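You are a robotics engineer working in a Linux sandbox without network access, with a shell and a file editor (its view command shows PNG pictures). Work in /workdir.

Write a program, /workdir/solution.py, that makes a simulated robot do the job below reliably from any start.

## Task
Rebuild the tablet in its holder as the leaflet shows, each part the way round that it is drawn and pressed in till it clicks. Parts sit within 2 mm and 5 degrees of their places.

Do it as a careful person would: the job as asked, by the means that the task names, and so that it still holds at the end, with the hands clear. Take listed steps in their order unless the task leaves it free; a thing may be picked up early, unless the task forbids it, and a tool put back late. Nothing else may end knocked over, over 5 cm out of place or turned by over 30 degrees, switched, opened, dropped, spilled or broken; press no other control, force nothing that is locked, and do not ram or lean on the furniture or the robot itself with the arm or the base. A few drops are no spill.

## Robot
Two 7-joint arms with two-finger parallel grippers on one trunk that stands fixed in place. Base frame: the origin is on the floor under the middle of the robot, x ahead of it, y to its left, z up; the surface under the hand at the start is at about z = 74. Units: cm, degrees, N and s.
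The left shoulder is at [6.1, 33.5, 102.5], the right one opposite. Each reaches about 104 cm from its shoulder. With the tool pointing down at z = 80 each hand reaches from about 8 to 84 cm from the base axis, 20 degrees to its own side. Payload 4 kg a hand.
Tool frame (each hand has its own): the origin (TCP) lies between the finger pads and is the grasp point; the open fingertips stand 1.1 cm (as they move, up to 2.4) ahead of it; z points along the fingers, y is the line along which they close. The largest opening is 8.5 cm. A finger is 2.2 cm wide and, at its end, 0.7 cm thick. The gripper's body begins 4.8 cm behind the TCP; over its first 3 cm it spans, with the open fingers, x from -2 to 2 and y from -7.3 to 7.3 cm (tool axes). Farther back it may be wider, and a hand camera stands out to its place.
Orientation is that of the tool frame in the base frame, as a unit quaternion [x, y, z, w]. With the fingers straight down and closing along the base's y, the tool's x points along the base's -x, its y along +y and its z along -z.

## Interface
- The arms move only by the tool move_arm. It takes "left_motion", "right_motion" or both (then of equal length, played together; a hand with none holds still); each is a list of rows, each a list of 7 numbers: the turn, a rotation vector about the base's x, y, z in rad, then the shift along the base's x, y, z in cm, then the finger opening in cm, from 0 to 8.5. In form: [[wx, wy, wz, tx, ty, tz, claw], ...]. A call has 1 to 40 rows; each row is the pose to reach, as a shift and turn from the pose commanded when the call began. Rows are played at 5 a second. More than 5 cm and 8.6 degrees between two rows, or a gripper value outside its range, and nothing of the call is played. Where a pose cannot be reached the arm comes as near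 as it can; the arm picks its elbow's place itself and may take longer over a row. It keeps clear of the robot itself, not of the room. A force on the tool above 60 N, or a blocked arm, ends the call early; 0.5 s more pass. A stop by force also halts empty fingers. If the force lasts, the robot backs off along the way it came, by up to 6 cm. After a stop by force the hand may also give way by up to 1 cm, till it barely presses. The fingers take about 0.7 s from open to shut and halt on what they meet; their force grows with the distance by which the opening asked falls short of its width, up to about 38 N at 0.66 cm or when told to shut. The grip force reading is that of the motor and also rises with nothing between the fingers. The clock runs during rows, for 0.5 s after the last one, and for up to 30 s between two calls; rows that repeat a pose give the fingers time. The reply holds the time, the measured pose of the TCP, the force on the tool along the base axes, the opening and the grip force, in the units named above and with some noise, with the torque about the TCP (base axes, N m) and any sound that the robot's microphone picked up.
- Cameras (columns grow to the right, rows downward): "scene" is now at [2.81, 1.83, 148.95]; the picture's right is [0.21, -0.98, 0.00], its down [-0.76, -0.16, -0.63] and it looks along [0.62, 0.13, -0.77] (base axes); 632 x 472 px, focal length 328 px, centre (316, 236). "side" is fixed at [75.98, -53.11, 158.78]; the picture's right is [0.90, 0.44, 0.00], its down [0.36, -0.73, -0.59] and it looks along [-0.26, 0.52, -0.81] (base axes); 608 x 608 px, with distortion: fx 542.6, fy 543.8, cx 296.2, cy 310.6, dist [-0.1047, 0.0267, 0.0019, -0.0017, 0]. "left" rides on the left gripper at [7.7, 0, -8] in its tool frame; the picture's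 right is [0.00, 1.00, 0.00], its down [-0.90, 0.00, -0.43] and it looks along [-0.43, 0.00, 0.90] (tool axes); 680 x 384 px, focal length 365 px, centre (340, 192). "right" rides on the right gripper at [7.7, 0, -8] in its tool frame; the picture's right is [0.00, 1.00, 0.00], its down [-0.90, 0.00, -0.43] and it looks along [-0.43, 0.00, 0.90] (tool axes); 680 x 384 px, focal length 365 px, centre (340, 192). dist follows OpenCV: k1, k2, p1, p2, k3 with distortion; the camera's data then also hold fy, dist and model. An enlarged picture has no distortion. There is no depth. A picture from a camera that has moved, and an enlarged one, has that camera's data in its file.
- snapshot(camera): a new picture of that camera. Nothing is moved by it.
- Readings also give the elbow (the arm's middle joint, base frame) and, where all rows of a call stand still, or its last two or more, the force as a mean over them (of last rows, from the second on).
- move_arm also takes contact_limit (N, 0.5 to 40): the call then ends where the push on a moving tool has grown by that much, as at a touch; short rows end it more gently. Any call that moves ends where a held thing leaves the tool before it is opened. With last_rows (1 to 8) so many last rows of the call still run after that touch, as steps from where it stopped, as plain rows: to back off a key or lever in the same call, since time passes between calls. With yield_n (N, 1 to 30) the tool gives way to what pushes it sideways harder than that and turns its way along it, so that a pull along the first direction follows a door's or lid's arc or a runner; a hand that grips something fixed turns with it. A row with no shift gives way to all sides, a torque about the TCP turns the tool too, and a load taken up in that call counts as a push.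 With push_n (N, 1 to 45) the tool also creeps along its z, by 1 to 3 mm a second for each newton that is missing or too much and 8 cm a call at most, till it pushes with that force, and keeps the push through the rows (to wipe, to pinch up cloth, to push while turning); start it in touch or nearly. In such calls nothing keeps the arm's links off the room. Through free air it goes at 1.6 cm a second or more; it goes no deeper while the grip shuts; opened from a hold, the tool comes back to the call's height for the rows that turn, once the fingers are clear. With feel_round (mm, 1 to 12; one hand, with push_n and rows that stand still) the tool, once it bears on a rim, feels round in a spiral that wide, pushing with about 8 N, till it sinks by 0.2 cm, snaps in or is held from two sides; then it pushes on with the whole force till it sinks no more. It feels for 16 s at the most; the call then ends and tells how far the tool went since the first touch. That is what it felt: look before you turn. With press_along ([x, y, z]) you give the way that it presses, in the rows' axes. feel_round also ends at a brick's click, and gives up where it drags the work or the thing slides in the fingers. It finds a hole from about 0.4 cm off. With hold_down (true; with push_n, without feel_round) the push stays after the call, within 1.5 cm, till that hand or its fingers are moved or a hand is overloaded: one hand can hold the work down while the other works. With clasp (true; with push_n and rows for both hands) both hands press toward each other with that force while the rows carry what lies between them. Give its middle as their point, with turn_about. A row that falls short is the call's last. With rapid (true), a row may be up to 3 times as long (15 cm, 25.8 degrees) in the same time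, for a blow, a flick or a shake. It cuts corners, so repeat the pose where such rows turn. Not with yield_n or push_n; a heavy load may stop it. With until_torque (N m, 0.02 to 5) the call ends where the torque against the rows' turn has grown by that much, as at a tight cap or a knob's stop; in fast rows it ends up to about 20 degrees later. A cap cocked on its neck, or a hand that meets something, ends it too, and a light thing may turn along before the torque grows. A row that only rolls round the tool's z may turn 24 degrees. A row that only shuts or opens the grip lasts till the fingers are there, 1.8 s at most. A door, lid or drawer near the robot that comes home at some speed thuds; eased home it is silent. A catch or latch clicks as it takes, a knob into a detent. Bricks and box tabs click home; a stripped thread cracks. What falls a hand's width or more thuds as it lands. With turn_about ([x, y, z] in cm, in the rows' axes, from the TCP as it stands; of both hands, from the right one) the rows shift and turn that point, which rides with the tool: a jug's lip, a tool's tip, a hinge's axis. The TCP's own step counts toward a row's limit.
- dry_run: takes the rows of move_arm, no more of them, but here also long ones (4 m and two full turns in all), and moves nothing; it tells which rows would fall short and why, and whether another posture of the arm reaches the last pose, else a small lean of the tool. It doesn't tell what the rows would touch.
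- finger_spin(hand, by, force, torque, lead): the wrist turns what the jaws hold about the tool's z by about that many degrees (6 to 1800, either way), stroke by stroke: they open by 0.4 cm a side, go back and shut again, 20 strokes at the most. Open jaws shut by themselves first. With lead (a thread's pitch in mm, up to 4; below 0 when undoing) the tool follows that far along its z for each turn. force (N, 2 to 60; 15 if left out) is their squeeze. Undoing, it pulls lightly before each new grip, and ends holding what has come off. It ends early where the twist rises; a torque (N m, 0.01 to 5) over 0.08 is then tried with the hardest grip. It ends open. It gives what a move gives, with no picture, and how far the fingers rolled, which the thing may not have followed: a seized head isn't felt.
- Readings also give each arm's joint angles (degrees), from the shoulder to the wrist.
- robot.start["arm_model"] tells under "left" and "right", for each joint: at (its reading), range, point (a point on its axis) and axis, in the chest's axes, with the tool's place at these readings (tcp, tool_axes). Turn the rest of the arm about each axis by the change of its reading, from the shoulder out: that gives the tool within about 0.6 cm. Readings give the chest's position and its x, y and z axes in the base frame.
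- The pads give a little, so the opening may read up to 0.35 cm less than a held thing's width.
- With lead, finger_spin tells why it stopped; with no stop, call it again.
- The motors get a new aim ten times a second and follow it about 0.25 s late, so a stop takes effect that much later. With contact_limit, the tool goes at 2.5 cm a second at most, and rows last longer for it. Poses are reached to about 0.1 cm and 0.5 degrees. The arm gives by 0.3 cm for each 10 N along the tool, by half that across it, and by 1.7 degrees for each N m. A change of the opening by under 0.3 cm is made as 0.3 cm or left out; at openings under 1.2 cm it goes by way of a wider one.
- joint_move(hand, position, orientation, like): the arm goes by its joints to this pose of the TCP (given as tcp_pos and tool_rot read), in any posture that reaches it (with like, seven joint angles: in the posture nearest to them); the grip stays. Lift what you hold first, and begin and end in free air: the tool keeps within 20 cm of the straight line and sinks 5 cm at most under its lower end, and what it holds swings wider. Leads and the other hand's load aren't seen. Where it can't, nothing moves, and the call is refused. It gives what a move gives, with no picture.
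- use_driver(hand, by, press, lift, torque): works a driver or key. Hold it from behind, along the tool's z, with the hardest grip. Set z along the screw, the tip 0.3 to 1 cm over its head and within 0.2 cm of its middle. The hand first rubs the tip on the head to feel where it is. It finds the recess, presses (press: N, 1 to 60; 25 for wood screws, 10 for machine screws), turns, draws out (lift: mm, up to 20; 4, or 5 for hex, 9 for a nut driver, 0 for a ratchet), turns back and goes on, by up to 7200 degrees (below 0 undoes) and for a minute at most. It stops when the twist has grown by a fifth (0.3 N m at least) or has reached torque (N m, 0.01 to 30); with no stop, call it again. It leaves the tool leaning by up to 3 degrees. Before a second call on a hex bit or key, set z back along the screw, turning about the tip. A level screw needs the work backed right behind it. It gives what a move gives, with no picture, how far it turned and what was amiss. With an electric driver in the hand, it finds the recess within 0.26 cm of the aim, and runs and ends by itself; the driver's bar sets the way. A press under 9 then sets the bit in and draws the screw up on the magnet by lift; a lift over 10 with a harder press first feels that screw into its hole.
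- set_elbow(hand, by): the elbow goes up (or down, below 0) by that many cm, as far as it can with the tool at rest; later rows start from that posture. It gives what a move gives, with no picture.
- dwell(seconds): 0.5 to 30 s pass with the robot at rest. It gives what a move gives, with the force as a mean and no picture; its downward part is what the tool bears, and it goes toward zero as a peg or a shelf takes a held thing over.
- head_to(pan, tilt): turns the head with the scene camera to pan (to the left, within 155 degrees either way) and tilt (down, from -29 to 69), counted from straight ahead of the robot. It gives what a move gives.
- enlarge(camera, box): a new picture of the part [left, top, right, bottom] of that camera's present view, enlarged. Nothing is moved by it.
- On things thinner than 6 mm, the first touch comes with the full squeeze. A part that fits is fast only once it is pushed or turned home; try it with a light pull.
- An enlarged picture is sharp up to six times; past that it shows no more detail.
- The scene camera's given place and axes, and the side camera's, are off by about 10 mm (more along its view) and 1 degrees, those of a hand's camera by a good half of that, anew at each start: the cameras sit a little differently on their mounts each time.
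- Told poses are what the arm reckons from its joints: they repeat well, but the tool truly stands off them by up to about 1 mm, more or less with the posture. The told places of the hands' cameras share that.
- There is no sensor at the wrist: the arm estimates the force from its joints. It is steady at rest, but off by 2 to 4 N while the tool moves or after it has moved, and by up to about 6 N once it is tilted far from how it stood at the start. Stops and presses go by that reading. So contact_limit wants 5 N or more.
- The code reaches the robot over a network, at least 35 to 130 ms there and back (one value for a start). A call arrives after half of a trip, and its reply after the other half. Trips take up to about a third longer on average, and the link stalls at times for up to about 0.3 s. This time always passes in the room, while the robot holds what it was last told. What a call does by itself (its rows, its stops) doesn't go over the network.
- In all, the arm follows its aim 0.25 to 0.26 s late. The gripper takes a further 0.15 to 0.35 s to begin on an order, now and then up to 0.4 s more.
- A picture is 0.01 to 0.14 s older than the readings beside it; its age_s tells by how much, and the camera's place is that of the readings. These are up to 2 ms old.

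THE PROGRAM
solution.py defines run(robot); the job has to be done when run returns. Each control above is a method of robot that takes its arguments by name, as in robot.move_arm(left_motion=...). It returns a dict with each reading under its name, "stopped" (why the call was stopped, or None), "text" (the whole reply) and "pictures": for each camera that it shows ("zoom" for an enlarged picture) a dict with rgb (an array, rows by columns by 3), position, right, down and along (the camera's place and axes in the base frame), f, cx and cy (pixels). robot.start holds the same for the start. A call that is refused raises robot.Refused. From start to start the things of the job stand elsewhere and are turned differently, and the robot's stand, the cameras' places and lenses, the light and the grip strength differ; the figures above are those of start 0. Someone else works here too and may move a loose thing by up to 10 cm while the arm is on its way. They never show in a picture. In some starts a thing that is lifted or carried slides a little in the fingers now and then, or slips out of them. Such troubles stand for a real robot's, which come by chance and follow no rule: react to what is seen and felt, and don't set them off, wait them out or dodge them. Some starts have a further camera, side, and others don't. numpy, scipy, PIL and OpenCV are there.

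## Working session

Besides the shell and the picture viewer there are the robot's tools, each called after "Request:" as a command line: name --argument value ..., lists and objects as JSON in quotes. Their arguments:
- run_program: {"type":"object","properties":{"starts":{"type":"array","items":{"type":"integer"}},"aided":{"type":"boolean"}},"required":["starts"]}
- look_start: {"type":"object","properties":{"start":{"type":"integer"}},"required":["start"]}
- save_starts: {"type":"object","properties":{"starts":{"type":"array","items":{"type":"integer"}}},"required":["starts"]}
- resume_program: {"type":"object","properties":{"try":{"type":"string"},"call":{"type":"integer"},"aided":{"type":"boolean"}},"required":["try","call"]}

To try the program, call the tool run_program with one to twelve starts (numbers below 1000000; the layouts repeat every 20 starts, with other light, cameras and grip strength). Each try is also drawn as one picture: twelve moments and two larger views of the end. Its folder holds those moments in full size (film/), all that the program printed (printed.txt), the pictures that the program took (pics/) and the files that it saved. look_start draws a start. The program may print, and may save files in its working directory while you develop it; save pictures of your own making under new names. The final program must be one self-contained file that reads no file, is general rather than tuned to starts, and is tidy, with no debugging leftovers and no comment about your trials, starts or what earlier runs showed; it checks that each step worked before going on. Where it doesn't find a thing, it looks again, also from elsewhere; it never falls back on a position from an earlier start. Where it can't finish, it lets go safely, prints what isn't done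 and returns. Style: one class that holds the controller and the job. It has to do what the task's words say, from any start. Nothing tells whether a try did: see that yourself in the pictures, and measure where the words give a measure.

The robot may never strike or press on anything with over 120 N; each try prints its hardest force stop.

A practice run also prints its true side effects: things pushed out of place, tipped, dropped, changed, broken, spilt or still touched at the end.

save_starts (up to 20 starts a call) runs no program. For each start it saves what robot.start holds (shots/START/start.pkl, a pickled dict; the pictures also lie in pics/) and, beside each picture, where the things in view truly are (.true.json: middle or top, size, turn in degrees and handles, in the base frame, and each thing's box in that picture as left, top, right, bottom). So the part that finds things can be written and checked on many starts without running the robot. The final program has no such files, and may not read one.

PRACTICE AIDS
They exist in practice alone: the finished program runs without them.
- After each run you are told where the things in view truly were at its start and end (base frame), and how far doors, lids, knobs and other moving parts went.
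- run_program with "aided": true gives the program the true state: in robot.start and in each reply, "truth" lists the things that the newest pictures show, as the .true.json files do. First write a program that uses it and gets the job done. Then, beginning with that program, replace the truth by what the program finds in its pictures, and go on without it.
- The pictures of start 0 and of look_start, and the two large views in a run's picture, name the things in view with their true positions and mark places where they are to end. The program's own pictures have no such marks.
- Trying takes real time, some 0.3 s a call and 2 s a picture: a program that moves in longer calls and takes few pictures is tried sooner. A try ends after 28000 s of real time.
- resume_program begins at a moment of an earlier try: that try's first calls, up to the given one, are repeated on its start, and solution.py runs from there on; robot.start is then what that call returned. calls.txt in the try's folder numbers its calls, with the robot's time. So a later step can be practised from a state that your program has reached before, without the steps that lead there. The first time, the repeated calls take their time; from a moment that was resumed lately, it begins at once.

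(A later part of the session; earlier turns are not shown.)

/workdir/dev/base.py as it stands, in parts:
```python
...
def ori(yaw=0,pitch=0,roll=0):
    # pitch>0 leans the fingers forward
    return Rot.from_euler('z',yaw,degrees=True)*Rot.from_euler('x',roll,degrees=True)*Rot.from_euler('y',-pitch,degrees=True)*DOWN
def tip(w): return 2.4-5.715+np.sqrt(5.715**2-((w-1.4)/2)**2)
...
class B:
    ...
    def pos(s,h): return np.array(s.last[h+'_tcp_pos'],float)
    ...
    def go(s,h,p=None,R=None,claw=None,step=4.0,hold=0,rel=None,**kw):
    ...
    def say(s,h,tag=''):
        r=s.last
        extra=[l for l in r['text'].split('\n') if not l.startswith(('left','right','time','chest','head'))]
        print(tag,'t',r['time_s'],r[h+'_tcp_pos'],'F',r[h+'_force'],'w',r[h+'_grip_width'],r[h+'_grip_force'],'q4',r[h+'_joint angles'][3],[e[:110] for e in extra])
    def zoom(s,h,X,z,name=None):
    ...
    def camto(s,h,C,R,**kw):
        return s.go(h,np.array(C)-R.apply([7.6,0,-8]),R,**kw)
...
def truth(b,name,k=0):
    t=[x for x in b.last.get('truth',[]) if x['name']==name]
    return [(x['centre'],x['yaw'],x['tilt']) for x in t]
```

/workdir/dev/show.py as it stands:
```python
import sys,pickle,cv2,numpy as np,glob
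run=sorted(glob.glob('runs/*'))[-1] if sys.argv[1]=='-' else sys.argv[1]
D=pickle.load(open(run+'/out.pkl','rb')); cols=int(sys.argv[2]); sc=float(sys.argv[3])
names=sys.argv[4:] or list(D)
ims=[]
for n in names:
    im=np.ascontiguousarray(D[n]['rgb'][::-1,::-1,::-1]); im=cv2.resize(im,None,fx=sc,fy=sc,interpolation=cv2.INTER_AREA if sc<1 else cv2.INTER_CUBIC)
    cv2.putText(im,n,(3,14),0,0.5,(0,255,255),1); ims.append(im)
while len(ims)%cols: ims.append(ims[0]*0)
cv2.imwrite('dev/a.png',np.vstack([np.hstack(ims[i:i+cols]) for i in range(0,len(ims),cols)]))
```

View /workdir/dev/a.png

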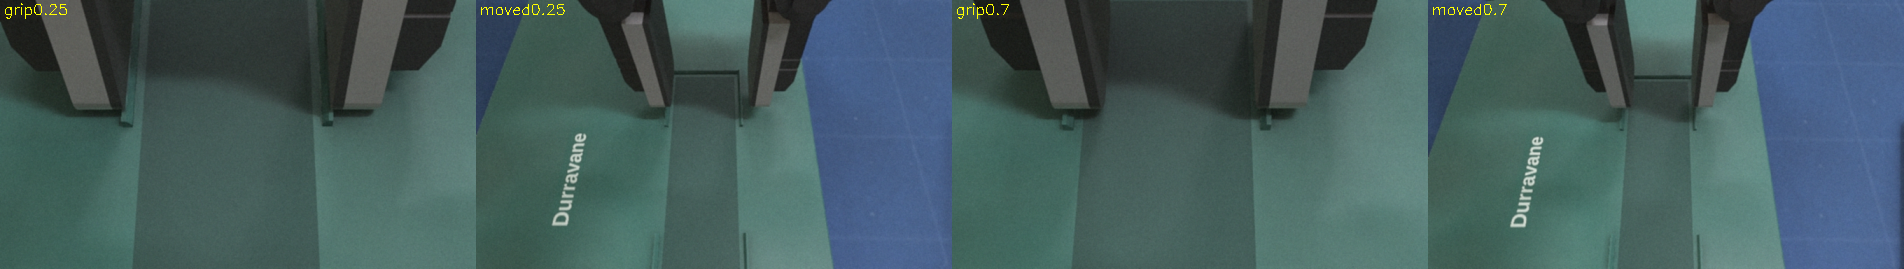

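```bash
cd /workdir
cat dev/base.py > solution.py; cat >> solution.py <<'E'
def side(yaw,th):
    c,s=np.cos(np.radians(th)),np.sin(np.radians(th))
    return Rot.from_euler('z',yaw,degrees=True)*Rot.from_matrix(np.array([[0,1,0],[s,0,c],[c,0,-s]]).T)
def path(b,h,poses):
    rows=[[*(R*b.cr[h].inv()).as_rotvec(),*(p-b.cp[h]),w] for p,R,w in poses]
    b.last=b.r.move_arm(**{h+'_motion':[[float(x) for x in r] for r in rows]})
    b.cp[h],b.cr[h],b.claw[h]=poses[-1]
    print('err',b.pos(h)-b.cp[h],b.last[h+'_joint angles'])
def pad(E,yaw,th,w,d):
    # lower pad touches point E, d behind its tip
    R=side(yaw,th); return np.array(E)-R.apply([0,-w/2,tip(w)-d]),R,w
def run(robot):
    b=B(robot)
    h='right'
    b.camto('left',[60,22,100],ori(-30,15))
    C=np.array([82.5,-14.1,0]); yaw=-6; a=np.radians(yaw); V=np.array([np.cos(a),np.sin(a),0]); Z=np.array([0,0,1.])
    E=C-6.3*V+76.75*Z
    p,R,w=pad(E-3*V+5*Z,yaw,36,2.8,1.8); b.go(h,p,R,claw=w,hold=2); b.say(h,'pre'); print(b.last[h+'_joint angles'])
    p,R,w=pad(E-3*V-0.15*Z,yaw,36,2.8,1.8); b.go(h,p,R,step=2)
    p,R,w=pad(E-0.15*Z,yaw,36,2.8,1.8); b.go(h,p,R,step=1,hold=1); b.say(h,'in')
    b.zoom('left',E,4,'in')
    L=10.8
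    def arc(t): t=np.radians(t); return E+L*(1-np.cos(t))*V+L*np.sin(t)*Z
    path(b,h,[pad(arc(17*k/8),yaw,36-19*k/8,2.8,1.8) for k in range(1,9)]); b.say(h,'raised'); print(truth(b,'back cover'))
    path(b,h,[pad(arc(17),yaw,17,w,1.8) for w in (2.4,2.0,1.6,1.2,0.8,0.65,0.65)]); b.go(h,claw=0,hold=3); b.say(h,'shut')
    b.zoom('left',E+3*V+2*Z,3,'shut'); print(truth(b,'back cover'))
    E1=arc(17)+2*Z
    p,R,w=pad(E1,yaw,12,0.65,1.8); b.go(h,p,R,step=0.5)
    T=np.array([60.0,12.06,0]); X=np.array([1.,0,0])
    p,R,w=pad([T[0]-7.5,E1[1],E1[2]],yaw,12,0.65,1.8); b.go(h,p,R,step=2); b.say(h,'back')
    p,R,w=pad([T[0]-7.5,T[1],E1[2]],0,12,0.65,1.8); b.go(h,p,R,step=2); b.say(h,'over'); print(b.last[h+'_joint angles'])
    H=T+6.3*X+76.3*Z
    def arc2(t): t=np.radians(t); return H-12.6*np.cos(t)*X+12.6*np.sin(t)*Z
    p,R,w=pad(arc2(14)+0.6*Z,0,14,0.65,1.8); b.go(h,p,R,step=1,hold=2)
    b.camto('left',[56,30,92],ori(-70,10))
    b.zoom('left',T+77.5*Z,1.5,'above'); print(truth(b,'back cover'))
    b.go(h,rel=[0,0,-0.55],step=0.2,hold=1); b.say(h,'hinge')
    b.zoom('left',H+[0,9,0],5,'hinge')
    path(b,h,[pad(arc2(14),0,14,w,1.8) for w in (0.65,1.0,1.4,1.8,2.2,2.6,3.0,3.0)]); b.say(h,'open')
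    b.zoom('left',T+77.5*Z,1.5,'open'); print(truth(b,'back cover'))
    path(b,h,[pad(arc2(14-5*k/8),0,14+36*k/8,3.0,1.8) for k in range(1,9)])
    b.zoom('left',T+77.5*Z,1.5,'steep'); print(truth(b,'back cover'))
    path(b,h,[pad(arc2(9-8*k/12),0,50,3.0,1.8-1.8*k/12) for k in range(1,13)]); b.say(h,'out')
    b.go(h,rel=[-1.5,0,0],step=0.3); b.go(h,rel=[-3,-10,10])
    b.zoom('left',T+77*Z,1.5,'end'); print(truth(b,'back cover'))
    b.zoom('left',T+[-5,10,76.5],6,'end2');b.zoom('left',T+[5,10,76.5],6,'end3')
E
```

```text
(no output)
```

Request:
run_program --starts '[0]' --aided true

```text
start 0: the program ran to its end; ended at 41 s after 27 calls; force stops 0; side effects: none; picture: runs/012_start0/film.png
truly, at the start (base frame, cm): main board middle [59.0, 38.5, 75.7], turned -80.0 degrees; large camera middle [65.0, -5.4, 75.8], turned -91.0 degrees; small camera middle [59.6, -16.7, 75.8], turned -92.0 degrees; card reader middle [65.4, -22.2, 75.7], turned 5.0 degrees; vibration motor middle [53.9, -11.3, 75.7], turned -87.0 degrees; headphone socket middle [59.4, -5.5, 75.8], turned -86.0 degrees; charging board middle [54.0, -16.9, 75.7], turned -87.0 degrees; antenna module middle [65.1, -11.0, 75.7], turned 1.0 degrees; loudspeaker middle [53.8, -5.7, 75.8], turned -88.0 degrees; loudspeaker middle [54.2, -22.5, 75.8], turned -85.0 degrees; tablet battery middle [49.7, 41.8, 75.7], turned -79.0 degrees; tablet battery middle [51.3, 32.3, 75.7], turned -79.0 degrees; wide shield middle [65.2, -16.6, 75.7], turned 2.0 degrees; small shield middle [59.8, -22.3, 75.7], turned -92.0 degrees; back cover middle [82.5, -14.1, 77.0], turned -96.0 degrees; camera window middle [59.5, -11.1, 75.7], turned -91.0 degrees
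truly, at the end (base frame, cm): main board middle [59.0, 38.5, 75.7], turned -80.0 degrees; large camera middle [65.0, -5.4, 75.8], turned -91.0 degrees; small camera middle [59.6, -16.7, 75.8], turned -92.0 degrees; card reader middle [65.4, -22.2, 75.7], turned 5.0 degrees; vibration motor middle [53.9, -11.3, 75.7], turned -87.0 degrees; headphone socket middle [59.4, -5.5, 75.8], turned -86.0 degrees; charging board middle [54.0, -16.9, 75.7], turned -87.0 degrees; antenna module middle [65.1, -11.0, 75.7], turned 1.0 degrees; loudspeaker middle [53.8, -5.7, 75.8], turned -88.0 degrees; loudspeaker middle [54.2, -22.5, 75.8], turned -85.0 degrees; tablet battery middle [49.7, 41.8, 75.7], turned -79.0 degrees; tablet battery middle [51.3, 32.3, 75.7], turned -79.0 degrees; wide shield middle [65.2, -16.6, 75.7], turned 2.0 degrees; small shield middle [59.8, -22.3, 75.7], turned -92.0 degrees; back cover middle [61.6, 12.1, 76.7], turned -90.0 degrees; camera window middle [59.5, -11.1, 75.7], turned -91.0 degrees
pre t 6.1 [73.61, -13.22, 83.19] F [0.7, -1.4, 3.6] w 2.76 0.1 q4 100.4 []
[55.2, 59.5, 45.5, 100.4, 1.8, -12.4, 39.0]
in t 9.0 [76.61, -13.54, 78.01] F [-0.4, -2.6, 3.2] w 2.76 0.0 q4 94.1 []
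err [ 0.009 -0.012  0.001] [63.5, 81.6, 58.2, 100.5, -21.5, -29.5, 36.5]
raised t 11.4 [76.59, -13.49, 81.41] F [0.7, -0.3, 3.8] w 2.76 0.5 q4 100.5 []
[([83.3, -14.2, 78.1], -96.0, 21)]
err [-0.009 -0.038 -0.04 ] [64.0, 83.4, 58.3, 100.4, -22.8, -29.7, 36.4]
shut t 15.6 [76.24, -13.48, 80.35] F [0.9, -1.0, 4.5] w 0.67 37.4 q4 100.4 []
[([83.5, -14.2, 78.0], -96.0, 20)]
back t 20.5 [51.96, -13.53, 82.34] F [1.6, -0.9, 3.2] w 0.67 37.1 q4 134.5 []
over t 24.3 [52.01, 12.07, 82.28] F [1.9, -0.9, 2.9] w 0.67 37.2 q4 97.7 []
[99.6, 77.8, 46.9, 97.7, -99.5, -32.9, 103.9]
resync [ 3.435 -1.621  3.309]
[([61.2, 12.1, 78.3], -90.0, 17)]
hinge t 29.5 [53.55, 12.01, 79.88] F [0.4, -0.5, 4.6] w 0.67 37.2 q4 95.6 []
err [ 0.     0.02  -0.015] [97.0, 78.6, 47.2, 95.9, -98.5, -30.1, 103.9]
open t 31.8 [53.91, 12.08, 80.92] F [1.3, 0.0, 3.8] w 3.05 0.0 q4 95.9 []
[([61.4, 12.1, 77.9], -90.0, 14)]
err [ 0.035 -0.02   0.008] [63.9, 53.3, 11.2, 88.2, -121.9, -29.3, 161.7]
[([61.6, 12.1, 76.7], -90.0, 1)]
err [ 0.036 -0.05   0.051] [66.3, 53.2, 13.0, 89.9, -122.2, -28.3, 159.9]
out t 37.6 [53.38, 12.01, 79.33] F [1.0, -2.0, 1.5] w 3.05 0.2 q4 89.9 []
[([61.6, 12.1, 76.7], -90.0, 1)]
```

```bash
cd /workdir; python3 dev/show.py - 3 0.8
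```

```text
(no output)
```

View /workdir/dev/a.png

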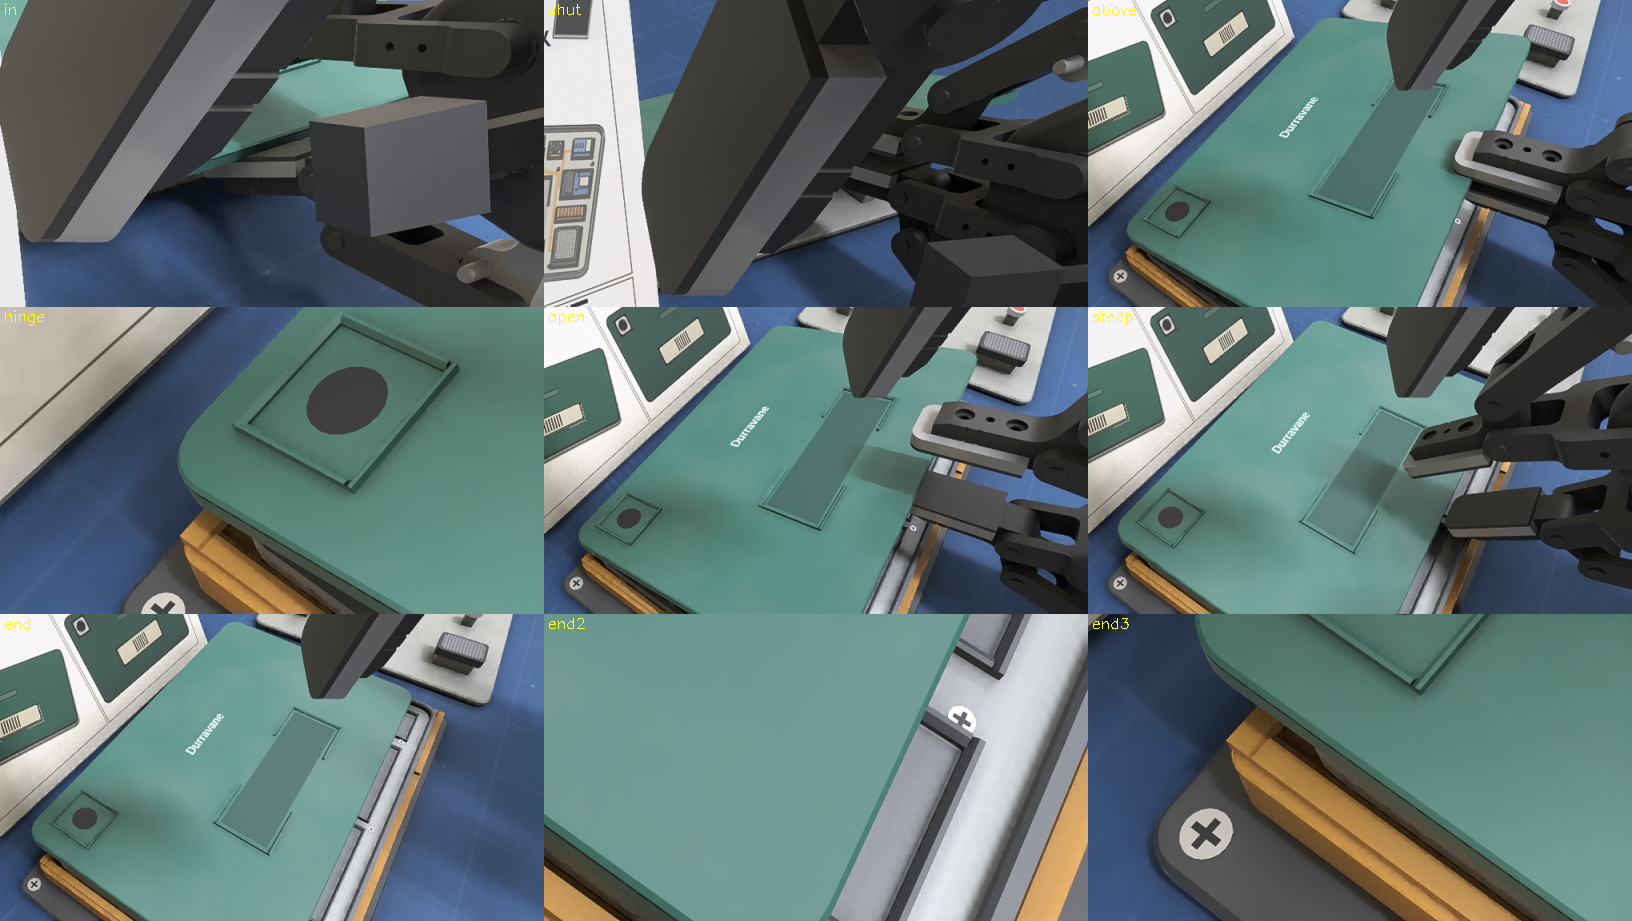

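```bash
cd /workdir && ls && ls dev runs shots shots/0 shots/0/pics && cat dev/base.py && cat dev/v.py
```

```text
dev
pics
runs
shots
solution.py
start0
dev:
a.png
b.png
ba.py
base.py
big.png
cam0_left.npy
cam0_right.npy
cover.png
m.py
sheet.py
show.py
small.png
small_side.png
tablet.png
top.py
v.py

runs:
002_start0
003_start0
004_start0
005_start0
006_start0
007_start0
008_start0
009_start0
010_start0
011_start16
012_start0

shots:
0
1
10
11
12
13
14
15
16
17
18
19
2
3
4
5
6
7
8
9

shots/0:
pics
start.pkl

shots/0/pics:
000_left.json
000_left.png
000_left.true.json
000_right.json
000_right.png
000_right.true.json
000_scene.json
000_scene.png
000_scene.true.json
000_side.json
000_side.png
000_side.true.json
import numpy as np, cv2, pickle
from scipy.spatial.transform import Rotation as Rot
np.set_printoptions(precision=3,suppress=True,linewidth=200)
DOWN=Rot.from_quat([0,1,0,0])
def ori(yaw=0,pitch=0,roll=0):
    # pitch>0 leans the fingers forward
    return Rot.from_euler('z',yaw,degrees=True)*Rot.from_euler('x',roll,degrees=True)*Rot.from_euler('y',-pitch,degrees=True)*DOWN
def tip(w): return 2.4-5.715+np.sqrt(5.715**2-((w-1.4)/2)**2)
def proj(p,X):
    d=np.array(X)-p['position']; z=d@p['along']
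    return np.array([p['cx']+p['f']*(d@p['right'])/z,p['cy']+p['f']*(d@p['down'])/z])
class B:
    def __init__(s,robot):
        s.r=robot; s.last=robot.start; s.out={}
        s.claw={h:float(np.clip(s.last[h+'_grip_width'],0,8.5)) for h in('left','right')}
        s.cp={h:s.pos(h) for h in s.claw}; s.cr={h:s.rot(h) for h in s.claw}
    def pos(s,h): return np.array(s.last[h+'_tcp_pos'],float)
    def rot(s,h): return Rot.from_quat(s.last[h+'_tool_rot'])
    def go(s,h,p=None,R=None,claw=None,step=4.0,hold=0,rel=None,**kw):
        claw=s.claw[h] if claw is None else claw
        d=np.zeros(3) if p is None else np.array(p,float)-s.cp[h]
        if rel is not None: d=np.array(rel,float)
        w=np.zeros(3) if R is None else (R*s.cr[h].inv()).as_rotvec()
        n=int(max(1,np.ceil(np.linalg.norm(d)/step),np.ceil(np.degrees(np.linalg.norm(w))/8)))
        rows=[[*(w*k/n),*(d*k/n),claw] for k in list(range(1,n+1))+[n]*hold]
        s.last=s.r.move_arm(**{h+'_motion':[[float(x) for x in r] for r in rows]},**kw)
        s.claw[h]=claw
        if s.last['stopped'] and np.linalg.norm(d)>0:
            k=np.clip((s.pos(h)-s.cp[h])@d/(d@d),0,1); d=d*k; w=w*k
        s.cp[h]=s.cp[h]+d; s.cr[h]=Rot.from_rotvec(w)*s.cr[h]
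        if 'push_n' in kw or (np.linalg.norm(s.pos(h)-s.cp[h])>0.25 and np.linalg.norm(s.last[h+'_force'])<6):
            print('resync',s.pos(h)-s.cp[h]); s.cp[h]=s.pos(h); s.cr[h]=s.rot(h)
        return s.last
    def say(s,h,tag=''):
        r=s.last
        extra=[l for l in r['text'].split('\n') if not l.startswith(('left','right','time','chest','head'))]
        print(tag,'t',r['time_s'],r[h+'_tcp_pos'],'F',r[h+'_force'],'w',r[h+'_grip_width'],r[h+'_grip_force'],'q4',r[h+'_joint angles'][3],[e[:110] for e in extra])
    def zoom(s,h,X,z,name=None):
        R=s.rot(h).as_matrix()
        p=dict(position=s.pos(h)+R@[7.6,0,-8],right=R@[0,1,0],down=R@[-.9023,0,-.431],along=R@[-.431,0,.9023],f=364.8,cx=340,cy=192)
        c=CAM0[h]; Rc=np.array([p['right'],p['down'],p['along']]).T; p['position']=p['position']+Rc@c[:3]
        Rc=Rc@Rot.from_rotvec(c[3:]).as_matrix(); p['right'],p['down'],p['along']=Rc.T
        u,v=proj(p,X); w,hh=340/z,192/z
        u=np.clip(u,w,680-w); v=np.clip(v,hh,384-hh)
        q=s.r.enlarge(camera=h,box=[u-w,v-hh,u+w,v+hh])['pictures']['zoom']
        if name:
            s.out[name]=dict(q,hand=h); pickle.dump(s.out,open('out.pkl','wb'))
        return q
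    def camto(s,h,C,R,**kw):
        return s.go(h,np.array(C)-R.apply([7.6,0,-8]),R,**kw)
CAM0={'left':np.r_[-0.114,0.707,0.122,np.radians([-0.22,-0.07,-0.129])],'right':np.r_[-0.063,0.328,-1.31,np.radians([0.12,-0.566,0.008])]}

def truth(b,name,k=0):
    t=[x for x in b.last.get('truth',[]) if x['name']==name]
    return [(x['centre'],x['yaw'],x['tilt']) for x in t]
import numpy as np, cv2, pickle, json
from scipy.spatial.transform import Rotation as Rot
from scipy.optimize import least_squares
def camR(p):
    R=np.array([p['right'],p['down'],p['along']],float).T
    u,_,vt=np.linalg.svd(R); return u@vt
def corrected(p,c):
    R=camR(p); return np.array(p['position'])+R@c[:3], R@Rot.from_rotvec(c[3:]).as_matrix()
def proj(p,X,c=np.zeros(6)):
    o,R=corrected(p,c); d=(np.array(X)-o)@R
    return np.stack([p['cx']+p['f']*d[...,0]/d[...,2],p['cy']+p['f']*d[...,1]/d[...,2]],-1)
def back(p,uv,z,c=np.zeros(6)):
    o,R=corrected(p,c); uv=np.array(uv,float)
    d=np.stack([(uv[...,0]-p['cx'])/p['f'],(uv[...,1]-p['cy'])/p['f'],np.ones(uv.shape[:-1])],-1)@R.T
    return o+d*((z-o[2])/d[...,2])[...,None]
def rect(p,ctr,yaw,size,res,c=np.zeros(6)):
    # top view, u along yaw to the right, v up
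    W,H=int(size[0]*res),int(size[1]*res)
    u,v=np.meshgrid((np.arange(W)-(W-1)/2)/res,-(np.arange(H)-(H-1)/2)/res)
    a=np.radians(yaw); X=np.stack([ctr[0]+u*np.cos(a)-v*np.sin(a),ctr[1]+u*np.sin(a)+v*np.cos(a),np.full(u.shape,ctr[2])],-1)
    uv=(proj(p,X,c)-0.5).astype(np.float32)
    return cv2.remap(p['rgb'],uv[...,0],uv[...,1],cv2.INTER_CUBIC)
def marks(p,z=76):
    im=p['rgb'].astype(np.float32)
    y=((im[...,0]+im[...,1])/2-im[...,2])
    yn=y/(im.mean(2)+20)
    m=(yn>0.15).astype(np.uint8)
    m=cv2.dilate(m,np.ones((3,3),np.uint8))
    n,lab,st,ce=cv2.connectedComponentsWithStats(m)
    out=[]
    for k in range(1,n):
        x0,y0,w,h,a=st[k]
        if a<15 or a>900 or x0<2 or y0<2 or x0+w>678 or y0+h>382: continue
        ys,xs=np.nonzero(lab==k)
        ring=cv2.dilate((lab==k).astype(np.uint8),np.ones((5,5),np.uint8)).astype(bool)&(lab!=k)
        wgt=np.clip(y[ys,xs]-np.median(y[ring]),0,None)
        if wgt.sum()<50 or (wgt>0).sum()<8: continue
        X=back(p,np.stack([xs+.5,ys+.5],-1),z)[:,:2]
        c=(X*wgt[:,None]).sum(0)/wgt.sum(); C=np.cov(X.T,aweights=wgt); e=np.sqrt(np.linalg.eigvalsh(C))
        if 0.12<e[1]<0.21 and 0.06<e[0]<0.125:
            out.append([(xs*wgt).sum()/wgt.sum()+.5,(ys*wgt).sum()/wgt.sum()+.5])
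    return np.array(out).reshape(-1,2)
```

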